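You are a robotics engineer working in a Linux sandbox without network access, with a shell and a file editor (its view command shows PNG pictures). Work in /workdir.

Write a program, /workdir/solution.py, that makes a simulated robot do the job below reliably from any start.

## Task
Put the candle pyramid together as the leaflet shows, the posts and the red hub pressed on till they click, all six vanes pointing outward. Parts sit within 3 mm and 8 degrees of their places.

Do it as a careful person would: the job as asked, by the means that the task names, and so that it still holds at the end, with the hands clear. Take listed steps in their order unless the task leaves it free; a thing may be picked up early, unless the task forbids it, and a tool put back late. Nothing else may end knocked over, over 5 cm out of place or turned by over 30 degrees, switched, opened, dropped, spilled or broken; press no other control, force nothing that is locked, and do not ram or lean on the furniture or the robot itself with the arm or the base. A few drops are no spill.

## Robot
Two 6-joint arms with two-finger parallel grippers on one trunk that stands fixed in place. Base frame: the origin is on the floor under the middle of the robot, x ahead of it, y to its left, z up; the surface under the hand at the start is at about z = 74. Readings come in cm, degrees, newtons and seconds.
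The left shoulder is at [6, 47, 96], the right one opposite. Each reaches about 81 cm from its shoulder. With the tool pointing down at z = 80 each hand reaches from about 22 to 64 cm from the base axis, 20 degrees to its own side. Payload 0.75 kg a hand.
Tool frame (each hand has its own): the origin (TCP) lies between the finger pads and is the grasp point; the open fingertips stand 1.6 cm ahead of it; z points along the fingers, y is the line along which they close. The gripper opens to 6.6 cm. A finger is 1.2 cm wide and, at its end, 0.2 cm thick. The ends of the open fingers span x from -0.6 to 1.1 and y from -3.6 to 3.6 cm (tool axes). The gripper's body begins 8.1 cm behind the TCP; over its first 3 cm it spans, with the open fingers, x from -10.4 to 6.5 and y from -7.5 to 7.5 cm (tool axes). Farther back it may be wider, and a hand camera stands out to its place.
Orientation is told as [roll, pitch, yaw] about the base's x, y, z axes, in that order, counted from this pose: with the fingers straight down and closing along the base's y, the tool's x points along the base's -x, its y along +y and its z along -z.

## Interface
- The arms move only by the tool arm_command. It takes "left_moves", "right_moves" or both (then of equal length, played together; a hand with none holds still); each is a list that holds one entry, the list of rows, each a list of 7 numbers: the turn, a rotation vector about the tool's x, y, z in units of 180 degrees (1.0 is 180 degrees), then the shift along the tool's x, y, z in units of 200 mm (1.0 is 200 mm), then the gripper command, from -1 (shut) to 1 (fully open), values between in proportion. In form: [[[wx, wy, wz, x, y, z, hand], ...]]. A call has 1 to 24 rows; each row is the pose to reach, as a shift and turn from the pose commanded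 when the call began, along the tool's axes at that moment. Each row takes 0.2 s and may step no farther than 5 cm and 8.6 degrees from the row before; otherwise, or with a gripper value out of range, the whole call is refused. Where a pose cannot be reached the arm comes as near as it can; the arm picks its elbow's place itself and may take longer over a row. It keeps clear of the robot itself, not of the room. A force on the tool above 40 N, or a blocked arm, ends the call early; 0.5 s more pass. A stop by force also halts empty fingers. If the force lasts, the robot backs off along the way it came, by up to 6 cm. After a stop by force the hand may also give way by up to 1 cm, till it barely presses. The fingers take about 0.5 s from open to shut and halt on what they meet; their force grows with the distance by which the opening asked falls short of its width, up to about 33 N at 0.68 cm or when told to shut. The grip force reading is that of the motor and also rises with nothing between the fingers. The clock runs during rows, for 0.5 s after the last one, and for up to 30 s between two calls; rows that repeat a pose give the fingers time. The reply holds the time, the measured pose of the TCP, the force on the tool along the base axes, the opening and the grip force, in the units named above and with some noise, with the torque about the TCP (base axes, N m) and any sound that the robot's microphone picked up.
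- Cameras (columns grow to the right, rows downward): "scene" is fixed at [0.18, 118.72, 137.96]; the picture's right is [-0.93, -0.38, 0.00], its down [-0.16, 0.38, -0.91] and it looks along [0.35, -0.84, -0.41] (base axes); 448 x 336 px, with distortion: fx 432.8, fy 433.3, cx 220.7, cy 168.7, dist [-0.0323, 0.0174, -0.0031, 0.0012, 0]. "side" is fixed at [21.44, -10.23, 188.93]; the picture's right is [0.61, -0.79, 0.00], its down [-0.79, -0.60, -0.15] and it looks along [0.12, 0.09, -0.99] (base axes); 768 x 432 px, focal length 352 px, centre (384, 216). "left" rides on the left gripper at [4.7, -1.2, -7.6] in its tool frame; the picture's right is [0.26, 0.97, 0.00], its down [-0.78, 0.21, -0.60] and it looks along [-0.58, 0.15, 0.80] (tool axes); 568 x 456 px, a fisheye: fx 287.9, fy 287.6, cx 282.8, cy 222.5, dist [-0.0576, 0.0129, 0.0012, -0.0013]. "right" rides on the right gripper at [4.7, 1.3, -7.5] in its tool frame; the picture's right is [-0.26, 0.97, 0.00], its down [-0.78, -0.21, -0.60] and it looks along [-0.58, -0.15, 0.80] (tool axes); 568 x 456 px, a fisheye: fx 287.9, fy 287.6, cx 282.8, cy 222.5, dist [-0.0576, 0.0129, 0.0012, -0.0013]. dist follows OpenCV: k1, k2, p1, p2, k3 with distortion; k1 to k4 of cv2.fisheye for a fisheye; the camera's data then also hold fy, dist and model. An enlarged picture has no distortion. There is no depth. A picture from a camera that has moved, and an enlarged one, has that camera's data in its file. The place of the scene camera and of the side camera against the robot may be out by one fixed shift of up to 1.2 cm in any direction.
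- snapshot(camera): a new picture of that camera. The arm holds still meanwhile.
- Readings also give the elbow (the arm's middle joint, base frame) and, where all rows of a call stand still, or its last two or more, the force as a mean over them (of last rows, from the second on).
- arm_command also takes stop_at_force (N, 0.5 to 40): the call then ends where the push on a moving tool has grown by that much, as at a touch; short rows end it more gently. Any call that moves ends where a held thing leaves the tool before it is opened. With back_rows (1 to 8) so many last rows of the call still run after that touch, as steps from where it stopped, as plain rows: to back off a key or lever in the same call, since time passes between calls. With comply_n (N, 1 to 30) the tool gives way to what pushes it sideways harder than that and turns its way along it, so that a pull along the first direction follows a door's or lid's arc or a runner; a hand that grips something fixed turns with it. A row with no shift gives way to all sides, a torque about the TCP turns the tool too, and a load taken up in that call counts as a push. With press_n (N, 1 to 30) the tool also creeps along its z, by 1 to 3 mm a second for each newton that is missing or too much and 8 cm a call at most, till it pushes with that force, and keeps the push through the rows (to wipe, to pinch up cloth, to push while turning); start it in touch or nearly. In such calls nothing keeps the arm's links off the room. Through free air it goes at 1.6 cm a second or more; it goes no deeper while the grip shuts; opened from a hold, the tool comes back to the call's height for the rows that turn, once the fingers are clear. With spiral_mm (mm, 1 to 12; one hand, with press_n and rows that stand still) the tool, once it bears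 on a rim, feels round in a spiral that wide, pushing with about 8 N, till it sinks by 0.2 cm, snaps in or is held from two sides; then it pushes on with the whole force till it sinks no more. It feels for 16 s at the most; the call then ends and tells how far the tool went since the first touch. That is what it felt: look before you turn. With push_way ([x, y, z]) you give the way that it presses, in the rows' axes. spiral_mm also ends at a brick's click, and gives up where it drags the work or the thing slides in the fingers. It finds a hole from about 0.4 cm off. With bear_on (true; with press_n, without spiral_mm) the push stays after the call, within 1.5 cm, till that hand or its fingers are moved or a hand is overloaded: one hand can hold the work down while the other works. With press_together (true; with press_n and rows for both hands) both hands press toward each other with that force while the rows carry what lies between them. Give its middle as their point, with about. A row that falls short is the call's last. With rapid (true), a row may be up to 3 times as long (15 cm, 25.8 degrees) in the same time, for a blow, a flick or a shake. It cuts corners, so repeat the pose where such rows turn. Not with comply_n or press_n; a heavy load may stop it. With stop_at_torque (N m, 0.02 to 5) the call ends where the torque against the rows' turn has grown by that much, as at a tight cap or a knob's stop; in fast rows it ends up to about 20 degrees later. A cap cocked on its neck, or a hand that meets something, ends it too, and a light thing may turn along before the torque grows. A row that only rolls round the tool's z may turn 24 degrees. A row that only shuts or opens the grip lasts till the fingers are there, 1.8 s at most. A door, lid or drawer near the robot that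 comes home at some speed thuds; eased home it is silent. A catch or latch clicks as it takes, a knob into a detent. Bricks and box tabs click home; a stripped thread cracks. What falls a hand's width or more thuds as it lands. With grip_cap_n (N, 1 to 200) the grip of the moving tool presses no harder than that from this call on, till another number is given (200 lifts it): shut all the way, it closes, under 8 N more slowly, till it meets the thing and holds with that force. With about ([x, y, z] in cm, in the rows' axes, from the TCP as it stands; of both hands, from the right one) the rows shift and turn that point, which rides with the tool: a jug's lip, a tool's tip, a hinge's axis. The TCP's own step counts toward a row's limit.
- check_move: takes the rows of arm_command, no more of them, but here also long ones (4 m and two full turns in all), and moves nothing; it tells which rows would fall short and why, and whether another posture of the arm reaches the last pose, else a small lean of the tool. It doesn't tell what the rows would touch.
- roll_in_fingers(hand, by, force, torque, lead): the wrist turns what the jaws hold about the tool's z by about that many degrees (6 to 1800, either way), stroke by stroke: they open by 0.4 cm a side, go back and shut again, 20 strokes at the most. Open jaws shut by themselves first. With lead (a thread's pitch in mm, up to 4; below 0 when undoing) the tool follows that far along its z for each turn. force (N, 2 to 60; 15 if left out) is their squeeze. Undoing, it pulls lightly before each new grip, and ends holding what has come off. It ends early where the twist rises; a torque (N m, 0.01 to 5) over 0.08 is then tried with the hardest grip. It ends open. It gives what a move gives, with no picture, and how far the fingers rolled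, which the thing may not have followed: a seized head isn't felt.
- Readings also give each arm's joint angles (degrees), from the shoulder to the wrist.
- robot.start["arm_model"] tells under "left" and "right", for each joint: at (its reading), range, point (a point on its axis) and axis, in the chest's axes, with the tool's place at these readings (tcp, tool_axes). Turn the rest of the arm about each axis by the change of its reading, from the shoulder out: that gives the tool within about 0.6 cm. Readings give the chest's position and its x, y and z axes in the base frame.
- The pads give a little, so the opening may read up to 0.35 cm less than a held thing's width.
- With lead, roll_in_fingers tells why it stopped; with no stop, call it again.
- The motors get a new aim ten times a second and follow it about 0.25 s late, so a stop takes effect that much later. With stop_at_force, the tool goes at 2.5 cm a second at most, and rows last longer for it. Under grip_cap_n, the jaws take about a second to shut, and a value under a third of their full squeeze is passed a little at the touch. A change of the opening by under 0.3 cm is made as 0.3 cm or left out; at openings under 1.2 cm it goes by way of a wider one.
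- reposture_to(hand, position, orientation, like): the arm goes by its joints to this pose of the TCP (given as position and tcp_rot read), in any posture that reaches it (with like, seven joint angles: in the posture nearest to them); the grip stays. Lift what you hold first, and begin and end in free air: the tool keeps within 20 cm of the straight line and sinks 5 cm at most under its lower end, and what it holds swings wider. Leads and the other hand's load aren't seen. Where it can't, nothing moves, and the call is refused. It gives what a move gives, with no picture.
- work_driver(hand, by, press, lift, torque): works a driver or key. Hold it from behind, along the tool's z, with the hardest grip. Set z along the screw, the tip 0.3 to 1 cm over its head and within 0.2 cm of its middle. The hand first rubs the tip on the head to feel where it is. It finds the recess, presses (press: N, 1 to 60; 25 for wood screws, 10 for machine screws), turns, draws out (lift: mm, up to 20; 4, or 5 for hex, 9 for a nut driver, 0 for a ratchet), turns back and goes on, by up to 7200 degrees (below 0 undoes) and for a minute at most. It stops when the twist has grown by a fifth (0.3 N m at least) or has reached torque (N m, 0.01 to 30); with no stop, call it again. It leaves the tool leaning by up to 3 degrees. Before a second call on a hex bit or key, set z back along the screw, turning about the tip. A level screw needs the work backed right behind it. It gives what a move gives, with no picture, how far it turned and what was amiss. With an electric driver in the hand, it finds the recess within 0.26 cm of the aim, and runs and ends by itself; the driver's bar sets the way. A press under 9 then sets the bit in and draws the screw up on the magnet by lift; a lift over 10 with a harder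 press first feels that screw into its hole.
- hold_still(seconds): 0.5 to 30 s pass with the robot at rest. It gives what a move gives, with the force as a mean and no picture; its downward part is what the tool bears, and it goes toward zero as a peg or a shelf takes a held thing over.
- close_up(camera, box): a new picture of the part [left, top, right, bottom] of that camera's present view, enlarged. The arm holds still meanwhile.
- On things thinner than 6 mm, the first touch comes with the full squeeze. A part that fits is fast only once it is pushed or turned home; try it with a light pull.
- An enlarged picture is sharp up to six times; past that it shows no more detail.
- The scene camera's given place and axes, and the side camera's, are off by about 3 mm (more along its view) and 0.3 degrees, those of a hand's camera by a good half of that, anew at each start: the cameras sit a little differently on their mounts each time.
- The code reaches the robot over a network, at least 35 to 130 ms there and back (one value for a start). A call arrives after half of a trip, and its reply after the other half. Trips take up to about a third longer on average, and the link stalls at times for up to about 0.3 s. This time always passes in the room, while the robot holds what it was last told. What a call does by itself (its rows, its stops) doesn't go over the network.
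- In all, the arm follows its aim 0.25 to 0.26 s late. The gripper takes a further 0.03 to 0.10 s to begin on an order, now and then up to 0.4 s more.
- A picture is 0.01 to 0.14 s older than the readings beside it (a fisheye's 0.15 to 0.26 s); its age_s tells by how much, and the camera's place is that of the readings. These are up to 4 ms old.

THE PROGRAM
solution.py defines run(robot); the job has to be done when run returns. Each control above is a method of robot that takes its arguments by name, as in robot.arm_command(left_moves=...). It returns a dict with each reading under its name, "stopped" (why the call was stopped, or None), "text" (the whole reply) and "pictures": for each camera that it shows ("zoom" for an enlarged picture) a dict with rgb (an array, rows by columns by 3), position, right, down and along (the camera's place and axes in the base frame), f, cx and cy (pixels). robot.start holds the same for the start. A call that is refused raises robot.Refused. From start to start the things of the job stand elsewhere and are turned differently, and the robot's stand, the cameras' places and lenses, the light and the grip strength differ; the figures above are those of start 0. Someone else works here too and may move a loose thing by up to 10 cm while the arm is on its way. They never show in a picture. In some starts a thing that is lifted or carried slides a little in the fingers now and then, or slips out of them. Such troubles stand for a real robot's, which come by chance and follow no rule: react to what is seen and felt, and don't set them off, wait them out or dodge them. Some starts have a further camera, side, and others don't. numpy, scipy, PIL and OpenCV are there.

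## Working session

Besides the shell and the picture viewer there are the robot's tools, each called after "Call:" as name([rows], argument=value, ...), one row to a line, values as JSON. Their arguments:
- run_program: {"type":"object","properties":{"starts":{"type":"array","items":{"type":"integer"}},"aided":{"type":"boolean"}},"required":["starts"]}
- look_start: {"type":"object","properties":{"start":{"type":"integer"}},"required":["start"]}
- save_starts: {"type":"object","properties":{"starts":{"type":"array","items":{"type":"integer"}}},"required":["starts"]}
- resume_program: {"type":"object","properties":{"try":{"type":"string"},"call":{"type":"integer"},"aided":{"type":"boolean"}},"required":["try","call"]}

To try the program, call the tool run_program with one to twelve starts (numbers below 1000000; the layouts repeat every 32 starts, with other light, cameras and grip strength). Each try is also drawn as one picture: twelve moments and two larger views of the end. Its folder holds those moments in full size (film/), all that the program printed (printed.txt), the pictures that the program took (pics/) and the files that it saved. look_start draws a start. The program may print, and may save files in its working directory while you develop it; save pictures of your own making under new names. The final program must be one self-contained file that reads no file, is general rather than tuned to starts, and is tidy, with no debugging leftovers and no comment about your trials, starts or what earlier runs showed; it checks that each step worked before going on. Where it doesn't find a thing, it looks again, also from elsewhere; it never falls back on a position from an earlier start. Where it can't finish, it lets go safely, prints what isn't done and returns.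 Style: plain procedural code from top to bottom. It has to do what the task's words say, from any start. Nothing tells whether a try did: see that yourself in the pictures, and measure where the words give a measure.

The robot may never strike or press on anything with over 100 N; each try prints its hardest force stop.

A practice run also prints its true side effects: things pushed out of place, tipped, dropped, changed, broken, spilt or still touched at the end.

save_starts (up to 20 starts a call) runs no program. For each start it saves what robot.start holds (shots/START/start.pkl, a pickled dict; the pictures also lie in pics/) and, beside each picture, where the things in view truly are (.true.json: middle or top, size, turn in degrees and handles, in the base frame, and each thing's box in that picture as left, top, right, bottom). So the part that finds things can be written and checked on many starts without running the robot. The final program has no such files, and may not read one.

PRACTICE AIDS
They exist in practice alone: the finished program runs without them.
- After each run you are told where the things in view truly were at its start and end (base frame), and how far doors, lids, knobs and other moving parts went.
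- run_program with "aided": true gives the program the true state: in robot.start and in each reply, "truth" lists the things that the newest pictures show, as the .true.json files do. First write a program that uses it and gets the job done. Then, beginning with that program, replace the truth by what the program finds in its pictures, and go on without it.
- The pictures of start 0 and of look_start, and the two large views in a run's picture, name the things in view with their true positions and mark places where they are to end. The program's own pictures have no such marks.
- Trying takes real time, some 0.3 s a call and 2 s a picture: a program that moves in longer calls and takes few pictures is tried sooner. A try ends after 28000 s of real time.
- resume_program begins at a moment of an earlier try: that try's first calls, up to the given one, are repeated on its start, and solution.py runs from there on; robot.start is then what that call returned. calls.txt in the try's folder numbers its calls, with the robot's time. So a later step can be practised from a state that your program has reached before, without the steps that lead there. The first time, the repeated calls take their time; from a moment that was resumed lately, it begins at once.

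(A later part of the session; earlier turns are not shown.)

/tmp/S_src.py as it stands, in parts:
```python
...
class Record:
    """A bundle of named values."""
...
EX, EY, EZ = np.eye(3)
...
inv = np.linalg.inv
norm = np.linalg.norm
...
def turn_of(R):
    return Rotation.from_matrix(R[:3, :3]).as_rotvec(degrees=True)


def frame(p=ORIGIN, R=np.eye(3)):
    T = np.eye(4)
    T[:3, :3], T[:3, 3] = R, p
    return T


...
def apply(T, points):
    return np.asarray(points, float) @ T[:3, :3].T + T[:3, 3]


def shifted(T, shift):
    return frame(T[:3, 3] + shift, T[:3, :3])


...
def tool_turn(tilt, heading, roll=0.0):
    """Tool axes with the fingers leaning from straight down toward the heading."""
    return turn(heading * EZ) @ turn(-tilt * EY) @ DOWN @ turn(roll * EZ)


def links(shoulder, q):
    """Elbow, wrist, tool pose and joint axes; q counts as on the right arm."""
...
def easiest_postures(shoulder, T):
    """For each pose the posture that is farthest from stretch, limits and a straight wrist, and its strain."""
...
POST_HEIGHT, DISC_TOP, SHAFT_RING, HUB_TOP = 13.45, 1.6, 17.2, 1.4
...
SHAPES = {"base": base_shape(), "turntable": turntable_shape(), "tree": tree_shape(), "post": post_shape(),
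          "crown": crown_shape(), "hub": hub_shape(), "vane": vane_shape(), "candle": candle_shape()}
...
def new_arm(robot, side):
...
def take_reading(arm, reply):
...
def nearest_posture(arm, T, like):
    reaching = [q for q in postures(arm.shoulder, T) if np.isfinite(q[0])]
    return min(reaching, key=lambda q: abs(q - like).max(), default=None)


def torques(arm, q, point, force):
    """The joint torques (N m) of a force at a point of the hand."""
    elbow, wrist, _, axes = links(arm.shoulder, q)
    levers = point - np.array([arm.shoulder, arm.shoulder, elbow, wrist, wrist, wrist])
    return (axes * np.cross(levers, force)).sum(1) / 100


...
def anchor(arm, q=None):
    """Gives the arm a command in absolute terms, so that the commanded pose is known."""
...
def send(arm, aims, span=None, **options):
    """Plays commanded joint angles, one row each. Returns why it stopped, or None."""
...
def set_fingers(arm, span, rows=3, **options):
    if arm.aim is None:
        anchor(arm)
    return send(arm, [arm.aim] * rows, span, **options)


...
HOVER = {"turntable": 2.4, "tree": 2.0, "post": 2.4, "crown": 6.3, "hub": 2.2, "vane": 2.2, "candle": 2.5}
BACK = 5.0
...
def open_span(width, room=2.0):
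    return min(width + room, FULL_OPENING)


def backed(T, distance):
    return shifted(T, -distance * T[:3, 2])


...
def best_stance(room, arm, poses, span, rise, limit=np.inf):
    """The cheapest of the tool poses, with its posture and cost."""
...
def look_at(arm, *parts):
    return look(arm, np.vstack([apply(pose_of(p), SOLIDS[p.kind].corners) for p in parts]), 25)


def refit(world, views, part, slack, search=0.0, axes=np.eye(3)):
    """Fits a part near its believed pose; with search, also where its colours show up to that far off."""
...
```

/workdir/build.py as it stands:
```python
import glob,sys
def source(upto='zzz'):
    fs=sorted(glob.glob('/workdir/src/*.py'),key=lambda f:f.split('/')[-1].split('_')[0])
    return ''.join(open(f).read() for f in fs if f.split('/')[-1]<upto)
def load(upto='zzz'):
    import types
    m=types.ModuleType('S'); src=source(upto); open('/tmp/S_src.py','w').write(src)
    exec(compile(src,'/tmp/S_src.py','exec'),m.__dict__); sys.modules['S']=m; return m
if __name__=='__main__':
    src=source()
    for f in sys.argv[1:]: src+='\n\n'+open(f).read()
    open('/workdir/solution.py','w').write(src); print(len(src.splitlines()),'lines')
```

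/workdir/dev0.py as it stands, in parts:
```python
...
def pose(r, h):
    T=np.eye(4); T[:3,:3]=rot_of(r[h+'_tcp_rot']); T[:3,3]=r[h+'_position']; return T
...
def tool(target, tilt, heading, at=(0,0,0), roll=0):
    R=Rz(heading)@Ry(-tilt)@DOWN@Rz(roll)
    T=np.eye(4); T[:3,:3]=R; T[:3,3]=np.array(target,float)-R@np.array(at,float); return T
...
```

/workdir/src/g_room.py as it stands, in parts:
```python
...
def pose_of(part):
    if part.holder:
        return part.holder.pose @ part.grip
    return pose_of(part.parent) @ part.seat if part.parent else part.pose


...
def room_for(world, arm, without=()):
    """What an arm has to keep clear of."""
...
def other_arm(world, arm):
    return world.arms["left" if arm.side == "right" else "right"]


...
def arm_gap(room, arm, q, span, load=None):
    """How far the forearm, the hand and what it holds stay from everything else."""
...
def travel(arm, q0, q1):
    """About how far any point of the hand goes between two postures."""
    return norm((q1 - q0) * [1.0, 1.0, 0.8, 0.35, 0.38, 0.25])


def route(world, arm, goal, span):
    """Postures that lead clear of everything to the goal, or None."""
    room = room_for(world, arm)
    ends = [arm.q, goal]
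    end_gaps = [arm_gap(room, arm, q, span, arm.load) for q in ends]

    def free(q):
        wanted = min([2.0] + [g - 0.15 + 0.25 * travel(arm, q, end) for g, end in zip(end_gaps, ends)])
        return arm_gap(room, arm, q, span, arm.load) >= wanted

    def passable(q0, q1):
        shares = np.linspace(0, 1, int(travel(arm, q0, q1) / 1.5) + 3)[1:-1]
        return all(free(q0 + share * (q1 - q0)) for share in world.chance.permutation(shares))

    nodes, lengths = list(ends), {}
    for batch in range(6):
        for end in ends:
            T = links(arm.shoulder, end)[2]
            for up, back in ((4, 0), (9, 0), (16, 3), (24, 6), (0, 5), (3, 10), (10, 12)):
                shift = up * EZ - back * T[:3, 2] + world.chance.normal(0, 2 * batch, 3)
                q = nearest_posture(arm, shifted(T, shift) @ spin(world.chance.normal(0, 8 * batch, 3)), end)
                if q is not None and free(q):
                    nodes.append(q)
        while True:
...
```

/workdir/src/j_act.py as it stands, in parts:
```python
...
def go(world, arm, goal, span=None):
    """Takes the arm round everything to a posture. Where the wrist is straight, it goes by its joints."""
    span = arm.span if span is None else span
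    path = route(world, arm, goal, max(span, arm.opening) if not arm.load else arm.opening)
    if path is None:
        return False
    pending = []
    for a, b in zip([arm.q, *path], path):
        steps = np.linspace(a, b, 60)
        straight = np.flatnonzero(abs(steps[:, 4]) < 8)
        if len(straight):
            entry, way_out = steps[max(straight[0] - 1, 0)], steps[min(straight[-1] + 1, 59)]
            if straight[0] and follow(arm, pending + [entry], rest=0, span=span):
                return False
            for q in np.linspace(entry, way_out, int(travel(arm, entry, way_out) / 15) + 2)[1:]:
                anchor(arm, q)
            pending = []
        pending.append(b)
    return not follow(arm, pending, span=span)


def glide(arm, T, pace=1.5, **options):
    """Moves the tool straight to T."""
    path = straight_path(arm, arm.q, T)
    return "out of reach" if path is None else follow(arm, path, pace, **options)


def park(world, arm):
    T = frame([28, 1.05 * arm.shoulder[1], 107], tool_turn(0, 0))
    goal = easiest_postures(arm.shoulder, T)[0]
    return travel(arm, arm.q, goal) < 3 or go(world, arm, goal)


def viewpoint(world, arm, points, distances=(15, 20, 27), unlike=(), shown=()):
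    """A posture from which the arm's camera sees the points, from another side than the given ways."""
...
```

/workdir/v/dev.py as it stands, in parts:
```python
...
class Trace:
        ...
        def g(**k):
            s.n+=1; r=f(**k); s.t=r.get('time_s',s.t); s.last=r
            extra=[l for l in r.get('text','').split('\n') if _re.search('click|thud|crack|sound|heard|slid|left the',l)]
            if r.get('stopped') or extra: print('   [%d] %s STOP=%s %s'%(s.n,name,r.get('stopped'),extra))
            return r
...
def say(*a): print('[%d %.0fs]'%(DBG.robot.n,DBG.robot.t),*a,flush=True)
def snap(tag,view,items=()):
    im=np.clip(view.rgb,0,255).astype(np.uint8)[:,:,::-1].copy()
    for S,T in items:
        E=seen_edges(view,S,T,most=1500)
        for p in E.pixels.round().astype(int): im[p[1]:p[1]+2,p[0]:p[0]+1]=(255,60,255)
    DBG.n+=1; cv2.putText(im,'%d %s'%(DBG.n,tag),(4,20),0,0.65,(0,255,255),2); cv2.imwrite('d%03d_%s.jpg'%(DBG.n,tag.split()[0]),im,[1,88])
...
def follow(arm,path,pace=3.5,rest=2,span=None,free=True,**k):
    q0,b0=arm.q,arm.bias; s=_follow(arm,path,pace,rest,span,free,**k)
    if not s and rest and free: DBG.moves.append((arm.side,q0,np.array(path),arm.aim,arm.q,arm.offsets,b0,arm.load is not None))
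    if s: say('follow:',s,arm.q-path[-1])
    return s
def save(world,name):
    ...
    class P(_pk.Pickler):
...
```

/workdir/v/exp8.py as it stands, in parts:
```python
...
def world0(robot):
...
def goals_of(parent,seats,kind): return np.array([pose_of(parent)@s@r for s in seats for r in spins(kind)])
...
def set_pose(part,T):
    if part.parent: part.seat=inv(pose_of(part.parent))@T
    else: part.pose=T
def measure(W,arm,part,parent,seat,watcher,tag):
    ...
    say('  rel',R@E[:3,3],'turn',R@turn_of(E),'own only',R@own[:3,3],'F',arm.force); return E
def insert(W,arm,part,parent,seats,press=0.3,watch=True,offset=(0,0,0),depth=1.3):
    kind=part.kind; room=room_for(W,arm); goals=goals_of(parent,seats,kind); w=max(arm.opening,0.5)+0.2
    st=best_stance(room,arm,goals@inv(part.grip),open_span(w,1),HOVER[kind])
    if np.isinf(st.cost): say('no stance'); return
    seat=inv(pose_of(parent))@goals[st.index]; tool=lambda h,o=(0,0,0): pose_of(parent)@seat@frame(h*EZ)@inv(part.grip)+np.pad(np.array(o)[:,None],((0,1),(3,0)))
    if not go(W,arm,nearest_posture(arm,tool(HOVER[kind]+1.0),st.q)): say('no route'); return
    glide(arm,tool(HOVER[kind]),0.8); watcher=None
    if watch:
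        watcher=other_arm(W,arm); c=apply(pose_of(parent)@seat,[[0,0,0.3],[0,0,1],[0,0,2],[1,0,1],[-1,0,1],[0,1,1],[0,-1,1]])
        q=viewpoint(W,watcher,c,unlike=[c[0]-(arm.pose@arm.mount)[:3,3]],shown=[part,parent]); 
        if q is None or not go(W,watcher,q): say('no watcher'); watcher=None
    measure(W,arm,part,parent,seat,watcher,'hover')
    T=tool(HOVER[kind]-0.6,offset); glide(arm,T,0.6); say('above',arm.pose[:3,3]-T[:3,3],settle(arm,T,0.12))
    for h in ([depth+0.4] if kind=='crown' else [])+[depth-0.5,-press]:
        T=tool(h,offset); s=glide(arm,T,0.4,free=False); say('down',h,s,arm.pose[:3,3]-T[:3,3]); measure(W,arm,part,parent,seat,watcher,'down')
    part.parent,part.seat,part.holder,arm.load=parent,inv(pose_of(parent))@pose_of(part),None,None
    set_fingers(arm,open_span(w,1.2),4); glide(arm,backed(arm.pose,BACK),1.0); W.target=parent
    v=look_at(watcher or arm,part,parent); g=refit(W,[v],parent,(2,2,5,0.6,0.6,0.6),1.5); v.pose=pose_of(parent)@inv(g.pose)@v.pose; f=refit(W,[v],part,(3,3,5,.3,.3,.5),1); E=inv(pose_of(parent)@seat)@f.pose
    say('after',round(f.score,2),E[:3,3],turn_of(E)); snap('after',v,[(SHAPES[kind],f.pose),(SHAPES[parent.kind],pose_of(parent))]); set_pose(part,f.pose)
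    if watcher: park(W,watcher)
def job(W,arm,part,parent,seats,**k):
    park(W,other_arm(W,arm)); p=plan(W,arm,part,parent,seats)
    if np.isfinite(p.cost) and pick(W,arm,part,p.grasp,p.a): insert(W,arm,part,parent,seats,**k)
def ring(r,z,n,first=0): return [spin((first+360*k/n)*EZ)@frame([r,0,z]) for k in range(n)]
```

```bash
cd /workdir && python3 - <<'E'
s=open('src/g_room.py').read()
s=s.replace('''def route(world, arm, goal, span):
    """Postures that lead clear of everything to the goal, or None."""
    room = room_for(world, arm)
    ends = [arm.q, goal]
    end_gaps = [arm_gap(room, arm, q, span, arm.load) for q in ends]

    def free(q):
        wanted = min([2.0] + [g - 0.15 + 0.25 * travel(arm, q, end) for g, end in zip(end_gaps, ends)])
''','''def route(world, arm, goal, span, margin):
    """Postures that lead clear of everything to the goal, or None."""
    room = room_for(world, arm)
    ends = [arm.q, goal]
    end_gaps = [arm_gap(room, arm, q, span, arm.load) for q in ends]

    def free(q):
        wanted = min([margin] + [g - 0.15 + margin ** 2 / 20 * travel(arm, q, end) for g, end in zip(end_gaps, ends)])
''').replace("for batch in range(6):","for batch in range(4):")
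open('src/g_room.py','w').write(s)
s=open('src/j_act.py').read()
s=s.replace('''    path = route(world, arm, goal, max(span, arm.opening) if not arm.load else arm.opening)
    if path is None:
        return False
''','''    width = arm.opening if arm.load else max(span, arm.opening)
    path = next(filter(None, (route(world, arm, goal, width, margin) for margin in (2.0, 1.3, 0.7))), None)
    if path is None:
        return False
''')
open('src/j_act.py','w').write(s)
s=open('v/exp8.py').read()
a=s.index('def insert('); b=s.index('def job(')
s=s[:a]+'''PINS={'turntable':1.4,'tree':1.0,'post':1.33,'crown':1.35,'hub':1.1,'vane':1.2,'candle':1.29}
def insert(W,arm,part,parent,seats,press=0.3,watch=False,offsets=((0,0,0),),spiral=4,force=8):
    kind=part.kind; room=room_for(W,arm); goals=goals_of(parent,seats,kind); w=max(arm.opening,0.5)+0.2; depth=PINS[kind]
    st=best_stance(room,arm,goals@inv(part.grip),open_span(w,1),HOVER[kind])
    if np.isinf(st.cost): say('no stance'); return
    seat=inv(pose_of(parent))@goals[st.index]; tool=lambda h,o=(0,0,0): shifted(pose_of(parent)@seat@frame(h*EZ)@inv(part.grip),o)
    tip=np.array([0,0,-depth if kind not in('crown','hub','candle') else 0]); err=lambda: apply(pose_of(part),tip)-apply(pose_of(parent)@seat,tip)
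    if not go(W,arm,nearest_posture(arm,tool(HOVER[kind]+1.0),st.q)): say('no route'); return
    glide(arm,tool(HOVER[kind]),0.8); watcher=None
    if watch:
        watcher=other_arm(W,arm); c=apply(pose_of(parent)@seat,[[0,0,0.3],[0,0,1],[0,0,2],[1,0,1],[-1,0,1],[0,1,1],[0,-1,1]])
        q=viewpoint(W,watcher,c,unlike=[c[0]-(arm.pose@arm.mount)[:3,3]],shown=[part,parent]); 
        if q is None or not go(W,watcher,q): say('no watcher'); watcher=None
    measure(W,arm,part,parent,seat,watcher,'hover')
    if kind=='crown': glide(arm,tool(depth+1.0),0.5); measure(W,arm,part,parent,seat,watcher,'hover')
    for n,offset in enumerate(offsets):
        o=np.array(offset,float)
        for i in range(3):
            glide(arm,tool(depth+0.35,o),0.6); e=err(); say('above',e-[0,0,depth],'want',offset)
            if norm((e-offset)[:2])<0.08 and e[2]-depth<0.6: break
        s=glide(arm,tool(depth-0.5,o),0.3,free=False); e=err(); say('down',s,e-[0,0,depth],arm.reply[arm.side+'_mean force'])
        if e[2]>depth-0.25 and spiral:
            t=arm.reply['time_s']; s=send(arm,[arm.aim]*2,press_n=force,push_way=(arm.pose[:3,:3].T@-EZ).tolist(),spiral_mm=spiral); arm.aim=None
            say('spiral',s,err()-[0,0,depth],'%.1fs'%(arm.reply['time_s']-t),[l for l in arm.reply['text'].split('\\n') if not l.startswith(('left','right','chest','time'))])
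        elif e[2]<=depth-0.25:
            s=glide(arm,tool(-press if n==len(offsets)-1 else 0.2),0.4,free=False); say('home',s,err(),arm.reply[arm.side+'_mean force'])
        measure(W,arm,part,parent,seat,watcher,'down')
        if n<len(offsets)-1: glide(arm,shifted(arm.pose,(depth+1.0-err()[2])*EZ),0.6,free=False); measure(W,arm,part,parent,seat,watcher,'hover')
    part.parent,part.seat,part.holder,arm.load=parent,inv(pose_of(parent))@pose_of(part),None,None
    set_fingers(arm,open_span(w,1.2),4); glide(arm,backed(arm.pose,BACK),1.0); W.target=parent
    v=look_at(watcher or arm,part,parent); g=refit(W,[v],parent,(2,2,5,0.6,0.6,0.6),1.5); v.pose=pose_of(parent)@inv(g.pose)@v.pose; f=refit(W,[v],part,(3,3,5,.3,.3,.5),1); E=inv(pose_of(parent)@seat)@f.pose
    say('after',round(f.score,2),E[:3,3],turn_of(E)); snap('after',v,[(SHAPES[kind],f.pose),(SHAPES[parent.kind],pose_of(parent))]); set_pose(part,f.pose)
    if watcher: park(W,watcher)
'''+s[b:]
open('v/exp8.py','w').write(s)
E
cat > v/run8.py <<'E'
def run(robot):
    W=world0(robot); L,R=W.arms.values(); P=W.parts; base,tt=P[:2]
    job(W,L,tt,base,[frame(0.4*EZ)],offsets=[(0,0,0),(0.2,0,0),(0,0.35,0),(0,0,0)]); save(W,'c1')
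    s=ring(3.3,DISC_TOP,3); k=int(np.argmin([norm(apply(pose_of(tt),x[:3,3])-L.shoulder) for x in s]))
    job(W,L,P[4],tt,[s[k]],offsets=[(0,0,0),(0.2,0,0),(0,0.35,0),(0,0,0)]); save(W,'c2')
    job(W,L,P[5],base,ring(7.2,0,3)[1:2],press=1.2); save(W,'c3')
E
python3 build.py v/dev.py v/exp8.py v/run8.py
```

```text
1289 lines
```

Call:
run_program(starts=[0])

```text
start 0: the program ran to its end; ended at 267 s after 118 calls; force stops 0; side effects: none; picture: runs/019_start0/film.png
truly, at the start (base frame, cm): pyramid base middle [46.3, 4.2, 75.9], turned -7.0 degrees; turntable middle [55.0, 23.2, 84.2], turned -90.0 degrees; fir tree middle [29.5, 32.2, 77.4], turned 118.0 degrees; candle middle [33.5, -26.3, 77.7], turned -90.0 degrees; fir tree middle [40.9, 40.5, 77.4], turned -98.0 degrees; candle middle [33.5, -31.8, 77.7], turned -90.0 degrees; fir tree middle [40.3, 27.7, 77.4], turned 133.0 degrees; candle middle [33.5, -37.3, 77.7], turned -90.0 degrees; three-armed crown middle [55.0, 39.9, 75.3], turned -38.0 degrees; vane middle [49.1, -29.4, 75.4], turned -108.0 degrees; vane middle [44.6, -16.3, 75.1], turned 153.0 degrees; vane middle [49.0, -40.6, 75.1], turned -92.0 degrees; vane middle [37.3, -45.5, 75.1], turned -57.0 degrees; vane middle [65.6, -26.7, 75.1], turned -35.0 degrees; vane middle [69.6, -38.9, 75.1], turned -92.0 degrees; post middle [36.0, 41.7, 82.4], turned -90.0 degrees
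truly, at the end (base frame, cm): pyramid base middle [46.4, 4.2, 75.9], turned -7.0 degrees; turntable middle [46.3, 4.2, 85.2], turned -105.0 degrees; fir tree middle [29.5, 32.2, 77.4], turned 118.0 degrees; candle middle [33.5, -26.3, 77.7], turned -90.0 degrees; fir tree middle [40.9, 40.5, 77.4], turned -98.0 degrees; candle middle [33.5, -31.8, 77.7], turned -90.0 degrees; fir tree middle [44.0, 6.5, 80.8], turned 6.0 degrees; candle middle [33.5, -37.3, 77.7], turned -90.0 degrees; three-armed crown middle [55.0, 39.9, 75.3], turned -38.0 degrees; vane middle [49.1, -29.4, 75.4], turned -108.0 degrees; vane middle [44.6, -16.3, 75.1], turned 153.0 degrees; vane middle [49.0, -40.6, 75.1], turned -92.0 degrees; vane middle [37.3, -45.5, 75.1], turned -57.0 degrees; vane middle [65.6, -26.7, 75.1], turned -35.0 degrees; vane middle [69.6, -38.9, 75.1], turned -92.0 degrees; post middle [38.4, 17.4, 76.9], turned -145.0 degrees
ed one']
[82 177s] down parent 0.47 241 [ 0.39  0.54 -0.06] [0.17 0.05 0.77]
[82 177s] down open 2.01 score 0.1 62 turn [-0.12 -0.02  0.3 ] shift [ 0.01 -0.    0.01]
[82 177s]   rel [ 0.33  0.1  -0.85] turn [-0.75 -2.09 -0.06] own only [ 0.33  0.1  -0.85] F [-0.7  0.4  1.8]
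[85 180s] hover parent 0.66 285 [-0.28 -0.43 -3.97] [-0.14 -0.01 -0.74]
[85 180s] hover open 2.01 score 0.32 102 turn [-0.06 -1.87  0.14] shift [ 0.16 -0.01 -0.09]
[85 180s]   rel [0.03 0.17 2.36] turn [-2.19 -3.21  4.31] own only [0.03 0.17 2.36] F [ 2.2 -2.4 -5.6]
[86 183s] above [-0.13  0.16  0.19] want (0, 0, 0)
[87 184s] above [-0.03  0.14  0.24] want (0, 0, 0)
[88 185s] above [ 0.08 -0.1   0.48] want (0, 0, 0)
[89 187s] down None [ 0.06 -0.06 -0.14] [-2.99, 2.7, 3.12]
[90 205s] spiral None [ 0.57 -0.33 -1.29] 17.9s ['the left tool went since the first touch: [0.24, 0.0, -0.23]']
[91 205s] down parent 0.35 192 [ 0.6   0.84 -0.13] [ 0.16 -0.01  0.78]
[91 205s] down open 1.83 score 0.13 66 turn [ 0.23  1.47 -0.56] shift [0.93 0.27 0.48]
[91 205s]   rel [ 0.85 -0.3  -2.07] turn [-1.1  -0.78  0.91] own only [ 0.67 -0.48 -0.94] F [ 1.7 -0.6  8.1]
[95 210s] after 0.21 [ 0.34  0.82 -1.63] [ 1.17 -0.46  0.91]
[95 210s] saved c2
[95 210s] plan post 0.00+0.09+0.00 z [ 0.18 -0.18 -0.97] [ 0.21 -0.15 -0.97] G [-0.1   0.    9.33] 0.2s
[99 224s] pre 0.59 [-0.05 -0.04 -0.11]
[101 226s] pre2 0.56 [0. 0. 0.]
[102 227s] at [-0.03 -0.04  0.01] [-0.03 -0.04  0.01]
[105 232s] held open 1.33 score 0.58 162 turn [-0.88  0.9   0.25] shift [ 0.09 -0.09  0.03]
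[108 238s] hover parent 0.78 322 [-0.08 -0.07  0.07] [-0.04 -0.02  0.01]
[108 238s] hover open 1.33 score 0.58 163 turn [ 0.2   0.27 -0.06] shift [-0.01 -0.02  0.  ]
[108 238s]   rel [ 0.12 -0.05  2.41] turn [-0.19  0.3   0.06] own only [ 0.12 -0.05  2.41] F [-0.4  0.3  2.1]
[109 240s] above [-0.26  0.06  0.22] want (0, 0, 0)
[110 242s] above [-0.04  0.19  0.38] want (0, 0, 0)
[111 243s] above [ 0.07 -0.09  0.42] want (0, 0, 0)
[112 245s] down None [ 0.22 -0.26 -0.1 ] [1.71, -2.04, 6.88]
[113 262s] spiral None [ 0.27 -0.27 -0.37] 16.8s ['the left tool went since the first touch: [-0.08, 0.05, -0.26]']
[114 262s] down parent 0.78 269 [ 0.05  0.1  -0.16] [-0.   -0.06 -0.03]
[114 262s] down open 1.33 score 0.55 161 turn [ 0.55  1.06 -0.17] shift [-0.14 -0.   -0.21]
[114 262s]   rel [ 0.09 -0.21  1.22] turn [-0.97 -0.19 -0.23] own only [ 0.09 -0.21  1.22] F [-3.7  4.5 10.7]
[118 267s] after 0.08 [-0.28  1.19  0.54] [-0.05  0.43 -0.25]
[118 267s] saved c3
```

```bash
cd /workdir && cat runs/019_start0/printed.txt
```

```text
[2 5s] plan turntable 0.00+0.00+0.00 z [ 0.22 -0.13 -0.97] [ 0.16 -0.2  -0.97] G [-0.1   0.   13.53] 0.0s
[5 8s] pre 0.8 [-0.12  0.36 -0.15]
[7 11s] pre2 0.79 [ 0.   -0.02 -0.02]
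[9 14s] at [0.14 0.02 0.1 ] [ 0.05 -0.02 -0.07]
[12 18s] held open 0.37 score 0.86 306 turn [-0.58 -1.38 -1.86] shift [-0.03 -0.09 -0.04]
[15 22s] hover parent 0.81 347 [0.09 0.02 0.03] [-0.    0.02  0.05]
[15 22s] hover open 0.37 score 0.87 306 turn [ 0.19 -0.09  0.11] shift [ 0. -0.  0.]
[15 22s]   rel [ 0.22 -0.11  2.23] turn [-0.11 -0.08 -0.07] own only [ 0.22 -0.11  2.23] F [ 9.  -8.9 -0.2]
[16 24s] above [ 0.01 -0.08  0.05] want (0, 0, 0)
[17 26s] down None [-0.02  0.02 -0.46] [6.2, -7.06, -0.18]
[18 28s] home None [-0.03  0.01  0.25] [0.24, -0.66, 1.07]
[19 28s] down parent 0.81 352 [ 0.1  -0.04  0.07] [-0.03 -0.01 -0.03]
[19 28s] down open 0.37 score 0.87 306 turn [-0.17  0.05 -0.41] shift [ 0.   -0.    0.01]
[19 28s]   rel [0.   0.04 0.27] turn [-0.33  0.13  0.38] own only [0.   0.04 0.27] F [0.  0.6 1.2]
[21 30s] hover parent 0.8 363 [0.01 0.03 0.03] [0.04 0.01 0.02]
[21 30s] hover open 0.37 score 0.87 307 turn [-0.63 -2.59 -3.84] shift [ 0.07  0.04 -0.02]
[21 30s]   rel [-0.06  0.13  1.57] turn [-1.29 -0.93  4.14] own only [-0.06  0.13  1.57] F [ 1.  -0.9 -4.6]
[22 32s] above [0.04 0.19 0.24] want (0.2, 0, 0)
[23 34s] above [0.2  0.07 0.3 ] want (0.2, 0, 0)
[24 36s] down None [ 0.5  -0.26 -0.05] [6.52, -6.67, 7.81]
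[25 52s] spiral None [ 0.45 -0.23 -0.28] 16.8s ['the left tool went since the first touch: [-0.19, 0.21, -0.23]']
[26 52s] down parent 0.78 347 [ 0.02  0.01 -0.08] [ 0.   -0.   -0.01]
[26 52s] down open 0.4 score 0.86 305 turn [-1.06  0.58 -5.01] shift [-0.04  0.02 -0.23]
[26 52s]   rel [ 0.32 -0.09  1.36] turn [-0.57 -0.83  5.33] own only [ 0.32 -0.09  1.36] F [-5.3  6.6  6.4]
[29 55s] hover parent 0.79 343 [-0.03 -0.01  0.06] [-0.03  0.02  0.04]
[29 55s] hover open 0.4 score 0.87 305 turn [-0.33  0.   -0.74] shift [-0.01  0.01 -0.03]
[29 55s]   rel [0.19 0.16 1.89] turn [ 0.07 -0.59  6.02] own only [0.19 0.16 1.89] F [-0.8  0.1 -3.6]
[30 57s] above [-0.09  0.34  0.  ] want (0, 0.35, 0)
[31 58s] above [-0.13  0.45  0.37] want (0, 0.35, 0)
[32 59s] above [ 0.05  0.35 -0.02] want (0, 0.35, 0)
[33 62s] down None [ 0.24  0.05 -0.04] [5.03, -5.75, 6.83]
[34 79s] spiral None [ 0.4   0.03 -0.24] 16.8s ['the left tool went since the first touch: [-0.01, 0.22, -0.19]']
[35 79s] down parent 0.82 311 [-0.2   0.06 -0.31] [ 0.01 -0.04 -0.06]
[35 79s] down open 0.4 score 0.86 305 turn [ 0.24  2.23 -1.63] shift [-0.12 -0.02 -0.15]
[35 79s]   rel [-0.03  0.33  1.39] turn [-0.22  0.78  1.17] own only [-0.03  0.33  1.39] F [ 4.2 -6.3 10.1]
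[38 82s] hover parent 0.8 320 [ 0.01 -0.01  0.2 ] [0.02 0.02 0.03]
[38 82s] hover open 0.4 score 0.86 305 turn [-0.51 -0.4  -0.18] shift [ 0.02 -0.   -0.01]
[38 82s]   rel [-0.15  0.41  2.24] turn [-0.    0.65  0.92] own only [-0.15  0.41  2.24] F [-2.7  1.7 -4. ]
[39 84s] above [0.33 0.05 0.73] want (0, 0, 0)
[40 85s] above [0.23 0.04 0.56] want (0, 0, 0)
[41 86s] above [-0.18  0.25  0.38] want (0, 0, 0)
[42 88s] down None [-0.11 -0.1  -0.17] [1.07, -0.72, 2.03]
[43 106s] spiral None [ 0.26 -0.37 -1.63] 18.0s ['the left tool went since the first touch: [-0.03, 0.14, -0.21]']
[44 106s] down parent 0.85 283 [ 0.08 -0.06  0.  ] [-0.01  0.   -0.04]
[44 106s] down open 0.4 score 0.83 304 turn [-0.06  1.78 -0.16] shift [-0.06  0.01 -0.16]
[44 106s]   rel [ 0.01 -0.04 -0.02] turn [0.1  0.31 0.76] own only [ 0.01 -0.04 -0.02] F [ 0.8 -0.9  8.6]
[48 111s] after 0.83 [-0.05  0.04 -0.04] [0.05 0.07 0.74]
[48 111s] saved c1
[48 111s] plan tree 0.00+0.58+0.40 z [ 0.21  0.79 -0.57] [ 0.76 -0.3  -0.57] G [-0.06  0.    2.78] 0.4s
[51 119s] pre 0.71 [-0.18  0.25 -0.08]
[53 121s] pre2 0.61 [-0.    0.02 -0.  ]
[54 122s] at [ 0.12 -0.02  0.02] [ 0.12 -0.02  0.02]
[57 127s] held open 2.17 score 0.43 118 turn [ 1.59  1.32 -2.37] shift [-0.04  0.08  0.03]
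[63 138s] hover parent 0.69 260 [-0.17  0.02  0.06] [-0.   -0.02  0.09]
[63 138s] hover open 2.14 score 0.32 112 turn [-0.17 -1.01  0.23] shift [-0.02 -0.1   0.14]
[63 138s]   rel [-0.14 -0.28  1.61] turn [-0.34 -0.87 -0.38] own only [-0.14 -0.28  1.61] F [-3.3  4.   2.8]
[64 139s] above [ 0.02 -0.05  0.24] want (0, 0, 0)
[65 141s] down None [ 0.06 -0.02 -0.64] [-0.8, 0.18, 3.06]
[66 142s] home None [ 0.03  0.02 -0.05] [-1.29, 0.87, 2.95]
[67 142s] down parent 0.64 228 [ 0.02 -0.24 -0.32] [0.03 0.01 0.02]
[67 142s] down open 2.14 score 0.25 88 turn [-0.2  -1.32  0.24] shift [-0.08  0.02 -0.01]
[67 142s]   rel [ 0.14 -0.04 -0.01] turn [-0.42 -1.62  0.36] own only [ 0.14 -0.04 -0.01] F [-0.1  0.1  3.2]
[69 145s] hover parent 0.72 255 [-0.06  0.17 -0.59] [ 0.04 -0.08 -0.01]
[69 145s] hover open 2.14 score 0.32 112 turn [ 0.14  0.94 -0.18] shift [ 0.06 -0.01  0.  ]
[69 145s]   rel [ 0.07 -0.13  1.47] turn [0.09 0.02 0.94] own only [ 0.07 -0.13  1.47] F [ 2.8 -3.2 -4.7]
[70 146s] above [ 0.2  -0.12  0.17] want (0.2, 0, 0)
[71 148s] above [0.16 0.05 0.1 ] want (0.2, 0, 0)
[72 150s] down None [ 0.35 -0.21 -0.05] [-1.13, -0.13, 2.49]
   [73] arm_command STOP=stopped in row 2 (left hand): it sank and bears again, or is held from two sides; the commanded pose is now the measured one []
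[73 160s] spiral stopped in row 2 (left hand): it sank and bears again, or is held from two sides; the commanded pose is now the measured one [ 0.47 -0.43 -0.91] 9.8s ['the left tool went since the first touch: [-0.01, -0.19, -0.72]', 'stopped in row 2 (left hand): it sank and bears again, or is held from two sides; the commanded pose is now the measured one']
[74 160s] down parent 0.47 228 [0.36 0.23 0.3 ] [-0.14  0.04  0.47]
[74 160s] down open 2.11 score 0.19 75 turn [0.03 7.24 0.09] shift [-0.33 -0.01  0.1 ]
[74 160s]   rel [ 0.27 -0.25 -0.14] turn [3.77 3.84 0.5 ] own only [ 0.27 -0.25 -0.14] F [-1.1  1.5  2.4]
[77 163s] hover parent 0.71 262 [-0.33 -0.19 -1.76] [ 0.13 -0.04 -0.49]
[77 163s] hover open 2.08 score 0.37 106 turn [-0.59  6.54  1.56] shift [ 0.25 -0.04  0.01]
[77 163s]   rel [ 0.18 -0.19  2.2 ] turn [8.64 7.96 2.65] own only [ 0.18 -0.19  2.2 ] F [ 3.4 -3.2 -5.1]
[78 166s] above [0.13 0.07 0.47] want (0, 0.35, 0)
[79 167s] above [0.01 0.37 0.19] want (0, 0.35, 0)
[80 169s] down None [ 0.01  0.32 -0.17] [-3.92, 3.87, 5.69]
   [81] arm_command STOP=stopped in row 2 (left hand): it sank and bears again, or is held from two sides; the commanded pose is now the measured one []
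[81 177s] spiral stopped in row 2 (left hand): it sank and bears again, or is held from two sides; the commanded pose is now the measured one [ 0.19  0.15 -1.09] 7.8s ['the left tool went since the first touch: [0.0, 0.0, -0.91]', 'stopped in row 2 (left hand): it sank and bears again, or is held from two sides; the commanded pose is now the measured one']
[82 177s] down parent 0.47 241 [ 0.39  0.54 -0.06] [0.17 0.05 0.77]
[82 177s] down open 2.01 score 0.1 62 turn [-0.12 -0.02  0.3 ] shift [ 0.01 -0.    0.01]
[82 177s]   rel [ 0.33  0.1  -0.85] turn [-0.75 -2.09 -0.06] own only [ 0.33  0.1  -0.85] F [-0.7  0.4  1.8]
[85 180s] hover parent 0.66 285 [-0.28 -0.43 -3.97] [-0.14 -0.01 -0.74]
[85 180s] hover open 2.01 score 0.32 102 turn [-0.06 -1.87  0.14] shift [ 0.16 -0.01 -0.09]
[85 180s]   rel [0.03 0.17 2.36] turn [-2.19 -3.21  4.31] own only [0.03 0.17 2.36] F [ 2.2 -2.4 -5.6]
[86 183s] above [-0.13  0.16  0.19] want (0, 0, 0)
[87 184s] above [-0.03  0.14  0.24] want (0, 0, 0)
[88 185s] above [ 0.08 -0.1   0.48] want (0, 0, 0)
[89 187s] down None [ 0.06 -0.06 -0.14] [-2.99, 2.7, 3.12]
[90 205s] spiral None [ 0.57 -0.33 -1.29] 17.9s ['the left tool went since the first touch: [0.24, 0.0, -0.23]']
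[91 205s] down parent 0.35 192 [ 0.6   0.84 -0.13] [ 0.16 -0.01  0.78]
[91 205s] down open 1.83 score 0.13 66 turn [ 0.23  1.47 -0.56] shift [0.93 0.27 0.48]
[91 205s]   rel [ 0.85 -0.3  -2.07] turn [-1.1  -0.78  0.91] own only [ 0.67 -0.48 -0.94] F [ 1.7 -0.6  8.1]
[95 210s] after 0.21 [ 0.34  0.82 -1.63] [ 1.17 -0.46  0.91]
[95 210s] saved c2
[95 210s] plan post 0.00+0.09+0.00 z [ 0.18 -0.18 -0.97] [ 0.21 -0.15 -0.97] G [-0.1   0.    9.33] 0.2s
[99 224s] pre 0.59 [-0.05 -0.04 -0.11]
[101 226s] pre2 0.56 [0. 0. 0.]
[102 227s] at [-0.03 -0.04  0.01] [-0.03 -0.04  0.01]
[105 232s] held open 1.33 score 0.58 162 turn [-0.88  0.9   0.25] shift [ 0.09 -0.09  0.03]
[108 238s] hover parent 0.78 322 [-0.08 -0.07  0.07] [-0.04 -0.02  0.01]
[108 238s] hover open 1.33 score 0.58 163 turn [ 0.2   0.27 -0.06] shift [-0.01 -0.02  0.  ]
[108 238s]   rel [ 0.12 -0.05  2.41] turn [-0.19  0.3   0.06] own only [ 0.12 -0.05  2.41] F [-0.4  0.3  2.1]
[109 240s] above [-0.26  0.06  0.22] want (0, 0, 0)
[110 242s] above [-0.04  0.19  0.38] want (0, 0, 0)
[111 243s] above [ 0.07 -0.09  0.42] want (0, 0, 0)
[112 245s] down None [ 0.22 -0.26 -0.1 ] [1.71, -2.04, 6.88]
[113 262s] spiral None [ 0.27 -0.27 -0.37] 16.8s ['the left tool went since the first touch: [-0.08, 0.05, -0.26]']
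[114 262s] down parent 0.78 269 [ 0.05  0.1  -0.16] [-0.   -0.06 -0.03]
[114 262s] down open 1.33 score 0.55 161 turn [ 0.55  1.06 -0.17] shift [-0.14 -0.   -0.21]
[114 262s]   rel [ 0.09 -0.21  1.22] turn [-0.97 -0.19 -0.23] own only [ 0.09 -0.21  1.22] F [-3.7  4.5 10.7]
[118 267s] after 0.08 [-0.28  1.19  0.54] [-0.05  0.43 -0.25]
[118 267s] saved c3
```

```bash
cd /workdir && cat > v/t2.py <<'E'
from devv import *
sh,log=pickle.load(open('runs/018_start0/scan.pkl','rb'))
arm=Record(shoulder=sh)
for i in range(0,120):
    j,aim,q,jn,read,F,M=log[i]; axes=links(sh,q)[3]; tau=torques(arm,q,read[:3,3],np.array(F))+axes@M
    print(i,jn,(q-aim).round(2),tau.round(2),read[:3,3]) if i<25 or 40<=i<70 or 86<i<96 else 0
E
./py v/t2.py
```

```text
0 [-43.3  24.5  73.2   1.2  62.5  -3.6] [ 0.09  0.41  1.12 -0.06  0.34 -0.36] [-0.02  0.78  2.5  -0.12  1.65 -0.1 ] [45.82  9.98 97.98]
1 [-43.3  24.5  73.2   1.2  62.5  -3.4] [ 0.09  0.4   1.1  -0.01  0.27 -0.27] [ 0.2   0.64  2.4  -0.06  1.67 -0.1 ] [45.85  9.97 98.01]
2 [-43.3  24.6  73.1   1.3  62.5  -3.4] [ 0.1   0.47  1.07 -0.06  0.23 -0.22] [ 0.06  0.6   2.36 -0.08  1.68 -0.07] [45.87  9.95 97.97]
3 [-43.3  24.6  73.1   1.3  62.4  -3.4] [ 0.11  0.48  1.03 -0.06  0.26 -0.29] [ 0.14  0.65  2.29 -0.09  1.61 -0.09] [45.88  9.95 97.98]
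4 [-43.3  24.7  73.    1.3  62.4  -3.4] [ 0.11  0.47  1.03 -0.05  0.17 -0.38] [ 0.15  0.43  1.93  0.01  1.4  -0.  ] [45.9   9.93 98.  ]
5 [-43.3  24.7  73.    1.3  62.4  -3.4] [ 0.11  0.5   0.98 -0.05  0.19 -0.46] [ 0.05  0.32  1.82 -0.06  1.34 -0.04] [45.91  9.92 98.  ]
6 [-43.3  24.7  73.    1.4  62.2  -3.3] [ 0.11  0.56  0.83  0.03  0.08 -0.48] [ 0.14  0.21  1.47 -0.1   1.12 -0.11] [46.    9.87 98.05]
7 [-43.3  24.7  72.9   1.4  62.2  -3.3] [ 0.1   0.52  0.89  0.04 -0.04 -0.57] [ 0.27  0.25  1.51 -0.03  1.18 -0.09] [46.01  9.86 98.06]
8 [-43.3  24.7  72.9   1.4  62.2  -3.3] [ 0.09  0.55  0.85  0.05 -0.03 -0.67] [ 0.21  0.19  1.27 -0.06  0.97 -0.09] [46.01  9.84 98.06]
9 [-43.3  24.7  72.9   1.4  62.2  -3.3] [ 0.09  0.58  0.8   0.05 -0.01 -0.75] [ 0.21  0.09  1.19 -0.03  0.96 -0.11] [46.02  9.83 98.06]
10 [-43.3  24.7  72.9   1.4  62.2  -3.3] [ 0.09  0.6   0.78  0.01 -0.   -0.71] [ 0.4   0.07  1.14 -0.    0.93 -0.12] [46.02  9.82 98.06]
11 [-43.3  24.8  72.8   1.5  62.3  -2.7] [ 0.06  0.68  0.67  0.18  0.22 -0.24] [ 0.35  0.43  1.7   0.01  1.17 -0.1 ] [46.02  9.86 98.02]
12 [-43.4  24.8  72.8   1.5  62.3  -2.7] [ 0.05  0.7   0.65  0.19  0.23 -0.33] [-0.02  0.37  1.42 -0.1   0.96 -0.07] [46.02  9.85 98.02]
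13 [-43.4  24.8  72.8   1.5  62.3  -2.7] [ 0.05  0.66  0.71  0.19  0.1  -0.42] [ 0.29  0.4   1.27 -0.02  0.83 -0.08] [46.03  9.84 98.03]
14 [-43.4  24.8  72.8   1.5  62.3  -2.7] [ 0.05  0.66  0.71  0.19  0.1  -0.5 ] [ 0.35  0.22  0.71  0.01  0.45 -0.07] [46.03  9.84 98.03]
15 [-43.4  24.8  72.7   1.5  62.3  -2.7] [ 0.07  0.69  0.67  0.15  0.12 -0.45] [ 0.19  0.22  1.31 -0.01  0.93 -0.04] [46.04  9.83 98.03]
16 [-43.4  24.9  72.7   1.5  62.4  -2.6] [ 0.07  0.7   0.65  0.14  0.23 -0.52] [ 0.28  0.72  2.1  -0.02  1.32 -0.07] [46.02  9.85 98.02]
17 [-43.4  24.9  72.7   1.5  62.5  -2.6] [ 0.05  0.72  0.59  0.15  0.26 -0.62] [ 0.26  0.54  1.82 -0.02  1.17 -0.06] [46.02  9.83 98.03]
18 [-43.4  24.9  72.6   1.5  62.5  -2.6] [ 0.05  0.75  0.52  0.15  0.3  -0.7 ] [ 0.14  0.52  1.74 -0.07  1.18 -0.09] [46.03  9.82 98.04]
19 [-43.4  24.9  72.6   1.   62.4  -1.6] [ 0.01  0.72  0.62 -0.26  0.22  0.12] [-0.01  0.38  1.73  0.    1.21 -0.02] [45.91  9.71 98.02]
20 [-43.4  24.9  72.6   1.   62.4  -1.6] [ 0.01  0.74  0.55 -0.26  0.25  0.04] [-0.01  0.36  1.8  -0.    1.3  -0.02] [45.92  9.7  98.03]
21 [-43.4  24.9  72.6   1.   62.4  -1.6] [ 0.02  0.76  0.53 -0.26  0.26 -0.03] [-0.17 -0.11  0.75 -0.11  0.68 -0.06] [45.93  9.7  98.03]
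22 [-43.4  24.9  72.6   1.   62.4  -1.6] [ 0.02  0.75  0.56 -0.26  0.14 -0.11] [ 0.05 -0.73 -0.53 -0.02 -0.09 -0.07] [45.95  9.68 98.03]
23 [-43.4  24.9  72.6   1.   62.4  -1.6] [ 0.02  0.76  0.58 -0.26  0.12 -0.19] [-0.26  0.05  0.46 -0.08  0.34 -0.04] [45.95  9.68 98.02]
24 [-43.4  24.9  72.5   1.3  62.6  -1.4] [ 0.08  0.73  0.59 -0.1   0.33  0.09] [-0.04  0.45  1.26 -0.1   0.79 -0.07] [45.97  9.81 98.01]
40 [-43.4  25.   72.6   1.4  62.3  -0.3] [-0.03  0.88  0.58  0.15  0.02 -0.2 ] [ 0.05 -0.17 -0.2   0.03 -0.06  0.03] [46.02  9.73 97.91]
41 [-43.4  25.   72.6   1.4  62.3  -0.3] [-0.03  0.88  0.6   0.15 -0.06 -0.21] [-0.01 -0.57 -0.97  0.02 -0.47  0.07] [46.02  9.73 97.9 ]
42 [-43.4  25.   72.7   1.4  62.3  -0.3] [-0.03  0.85  0.66  0.15 -0.16 -0.21] [ 0.01 -0.47 -0.91  0.05 -0.47  0.06] [46.01  9.74 97.89]
43 [-43.4  25.   72.9   1.4  62.4  -0.3] [-0.01  0.88  0.85  0.15 -0.04 -0.19] [ 0.01 -0.24 -0.3  -0.01 -0.18  0.01] [45.92  9.84 97.72]
44 [-43.4  25.   72.9   1.4  62.5  -0.3] [-0.02  0.87  0.85  0.15  0.   -0.19] [-0.03  0.28  1.23 -0.03  0.8  -0.01] [45.89  9.86 97.71]
45 [-43.4  25.   72.9   1.4  62.6  -0.3] [-0.02  0.88  0.82  0.15  0.07 -0.19] [ 0.11  0.32  1.09  0.01  0.66 -0.01] [45.87  9.88 97.71]
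46 [-43.4  25.   72.8   1.4  62.6  -0.3] [-0.01  0.9   0.8   0.15  0.02 -0.18] [ 0.02  0.47  0.97 -0.    0.59 -0.01] [45.88  9.88 97.71]
47 [-43.4  25.   72.8   1.4  62.6  -0.3] [-0.02  0.91  0.76  0.15 -0.01 -0.19] [ 0.03  0.07  0.38 -0.01  0.29  0.  ] [45.88  9.87 97.72]
48 [-43.4  25.   72.8   1.4  62.6  -0.3] [-0.02  0.84  0.89  0.15 -0.24 -0.19] [0.15 0.01 0.24 0.03 0.22 0.02] [45.88  9.87 97.72]
49 [-43.4  25.   72.8   1.5  62.6  -0.4] [-0.01  0.86  0.86  0.15 -0.29 -0.18] [0.12 0.06 0.32 0.   0.28 0.01] [45.89  9.87 97.72]
50 [-43.4  25.1  72.8   1.5  62.6  -0.4] [-0.02  0.87  0.84  0.15 -0.34 -0.19] [ 0.1  -0.04 -0.02  0.    0.03  0.02] [45.89  9.86 97.72]
51 [-43.4  25.1  72.8   1.4  62.6  -0.4] [-0.04  0.91  0.76  0.16 -0.25 -0.21] [-0.01  0.49  0.92  0.08  0.5   0.05] [45.87  9.86 97.72]
52 [-43.4  25.1  72.8   1.4  62.6  -0.4] [-0.05  0.92  0.74  0.16 -0.3  -0.22] [-0.15  0.31  0.72  0.04  0.43  0.05] [45.87  9.85 97.72]
53 [-43.4  25.1  72.8   1.4  63.3  -0.4] [-0.01  0.85  0.81  0.03  0.23 -0.11] [0.11 0.73 1.93 0.   1.16 0.01] [45.7  10.   97.67]
54 [-43.4  25.1  72.7   1.4  63.3  -0.4] [-0.02  0.88  0.73  0.03  0.22 -0.11] [ 0.09  0.92  2.19 -0.    1.32  0.02] [45.71  9.99 97.69]
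55 [-43.4  25.1  72.7   1.4  63.3  -0.4] [-0.02  0.91  0.67  0.03  0.2  -0.11] [0.13 0.59 1.56 0.01 1.02 0.01] [45.72  9.98 97.7 ]
56 [-43.5  25.1  72.7   1.4  63.3  -0.4] [-0.06  0.87  0.73  0.16  0.01 -0.21] [-0.05  0.38  1.54 -0.05  1.06  0.03] [45.73  9.97 97.71]
57 [-43.5  25.1  72.6   1.4  63.3  -0.4] [-0.05  0.93  0.57  0.15  0.05 -0.2 ] [0.15 0.44 1.38 0.03 0.91 0.01] [45.76  9.95 97.74]
58 [-43.5  25.1  72.6   1.4  63.3  -0.4] [-0.06  0.95  0.55  0.16  0.   -0.21] [ 0.16  0.07  0.54  0.01  0.41 -0.02] [45.76  9.94 97.74]
59 [-43.5  25.1  72.6   1.4  63.3  -0.4] [-0.07  0.96  0.51  0.16 -0.03 -0.22] [0.19 0.21 0.58 0.04 0.39 0.  ] [45.76  9.93 97.75]
60 [-43.5  25.1  72.6   1.4  63.8  -0.4] [-0.08  0.94  0.55  0.16  0.29 -0.22] [-0.11  0.24  0.89 -0.08  0.55 -0.05] [45.65 10.02 97.7 ]
61 [-43.5  25.1  72.6   1.4  63.8  -0.4] [-0.09  0.95  0.51  0.16  0.25 -0.23] [ 0.22  0.57  1.25  0.03  0.73 -0.04] [45.65 10.01 97.71]
62 [-43.5  25.1  72.5   1.4  63.8  -0.4] [-0.08  0.96  0.47  0.16  0.22 -0.22] [ 0.02  0.56  1.1  -0.03  0.62  0.02] [45.66 10.01 97.72]
63 [-43.5  25.1  72.5   1.4  63.8  -0.4] [-0.08  0.96  0.47  0.16  0.16 -0.22] [ 0.05 -0.1  -0.25  0.01 -0.12 -0.02] [45.66 10.01 97.72]
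64 [-43.5  25.1  72.6   1.4  63.8  -0.4] [-0.08  0.96  0.47  0.16  0.1  -0.22] [-0.01 -0.47 -0.54  0.01 -0.21  0.  ] [45.66 10.01 97.72]
65 [-43.5  25.1  72.7   1.4  63.6  -0.4] [-0.06  0.96  0.63  0.16 -0.12 -0.21] [ 0.09 -0.72 -1.78  0.03 -1.06 -0.  ] [45.66 10.03 97.64]
66 [-43.5  25.1  72.7   1.4  63.6  -0.4] [-0.06  0.95  0.67  0.15 -0.2  -0.2 ] [ 0.05 -0.43 -1.57  0.01 -0.99  0.03] [45.66 10.04 97.63]
67 [-43.5  25.1  72.9   1.4  63.4  -0.4] [-0.05  0.94  0.85  0.16 -0.44 -0.2 ] [ 0.09 -0.84 -1.9   0.03 -1.09  0.  ] [45.65 10.05 97.54]
68 [-43.5  25.1  72.9   1.4  64.1  -0.4] [-0.06  0.91  0.9   0.15  0.19 -0.19] [ 0.09  0.64  1.68 -0.03  1.01 -0.02] [45.47 10.22 97.47]
69 [-43.5  25.1  72.9   1.4  64.1  -0.4] [-0.06  0.87  0.95  0.15  0.02 -0.19] [ 0.04  0.97  2.05 -0.05  1.18 -0.02] [45.48 10.21 97.49]
87 [-43.4  25.1  72.7   1.2  64.5  -0.2] [-0.18  0.92  0.66 -0.12 -0.15  0.05] [-0.26  0.48  1.1  -0.13  0.62 -0.07] [45.48 10.25 97.57]
88 [-43.3  25.1  72.7   1.2  64.4  -0.2] [-0.23  0.93  0.69 -0.11 -0.29  0.02] [-0.15 -0.29 -0.85 -0.05 -0.49 -0.04] [45.49 10.21 97.56]
89 [-43.3  25.1  72.7   1.2  64.4  -0.1] [-0.19  0.92  0.71 -0.13 -0.29  0.1 ] [-0.12 -0.19 -0.33 -0.09 -0.13 -0.07] [45.53 10.26 97.56]
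90 [-43.3  25.1  72.7   1.2  64.4  -0.1] [-0.13  0.96  0.68 -0.16 -0.31  0.19] [-0.27 -0.39 -0.76 -0.07 -0.41 -0.03] [45.59 10.3  97.54]
91 [-43.2  25.1  72.7   1.2  64.4   0.1] [-0.09  0.94  0.7  -0.19 -0.32  0.28] [-0.19  0.07  0.09 -0.07 -0.01 -0.07] [45.63 10.35 97.54]
92 [-43.2  25.1  72.4   1.2  65.3  -0. ] [-0.18  0.89  0.48 -0.06  0.56  0.18] [-0.26  0.97  2.3  -0.11  1.37  0.02] [45.47 10.48 97.64]
93 [-43.2  25.1  72.3   1.2  65.3  -0. ] [-0.2   0.93  0.38 -0.06  0.62  0.19] [-0.02  0.97  2.31 -0.03  1.42  0.02] [45.49 10.47 97.66]
94 [-43.2  25.1  72.3   1.2  65.3  -0. ] [-0.22  0.94  0.35 -0.06  0.63  0.2 ] [-0.06  0.02  0.56 -0.03  0.49  0.02] [45.5  10.47 97.66]
95 [-43.1  25.1  72.3   1.2  65.2  -0. ] [-0.16  0.98  0.31 -0.06  0.64  0.19] [ 0.    0.35  1.28 -0.02  0.9  -0.  ] [45.57 10.52 97.65]
```

```bash
cd /workdir && cat > v/run10.py <<'E'
def run(robot):
    rng=np.random.default_rng(1); log=[]
    a=new_arm(robot,'left'); anchor(a)
    for T0 in (frame([46,10,98],tool_turn(15,-40)),frame([46,8,100],tool_turn(55,-20))):
        follow(a,[easiest_postures(a.shoulder,T0)[0]]); C=links(a.shoulder,a.aim)[2]; p0=C[:3,3].copy()
        steps=[np.array([0,0,-0.05])]*24+[rng.normal(0,0.3,3) for i in range(36)]
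        for i,d in enumerate(steps):
            if i>=24: d=d-0.3*(C[:3,3]-p0)
            C=shifted(C,d); q0,t0,a0=a.q,a.reply['time_s'],a.aim
            take_reading(a,robot.arm_command(left_moves=[[[0,0,0,*(C[:3,:3].T@d/20),1]]*3])); a.aim=nearest_posture(a,C,a.aim)
            log.append((a0,q0,a.aim,a.q,a.joints,a.read,a.reply['time_s']-t0))
    _pk.dump((a.shoulder,log),open('scan.pkl','wb'))
E
python3 build.py v/dev.py v/run10.py
```

```text
1190 lines
```

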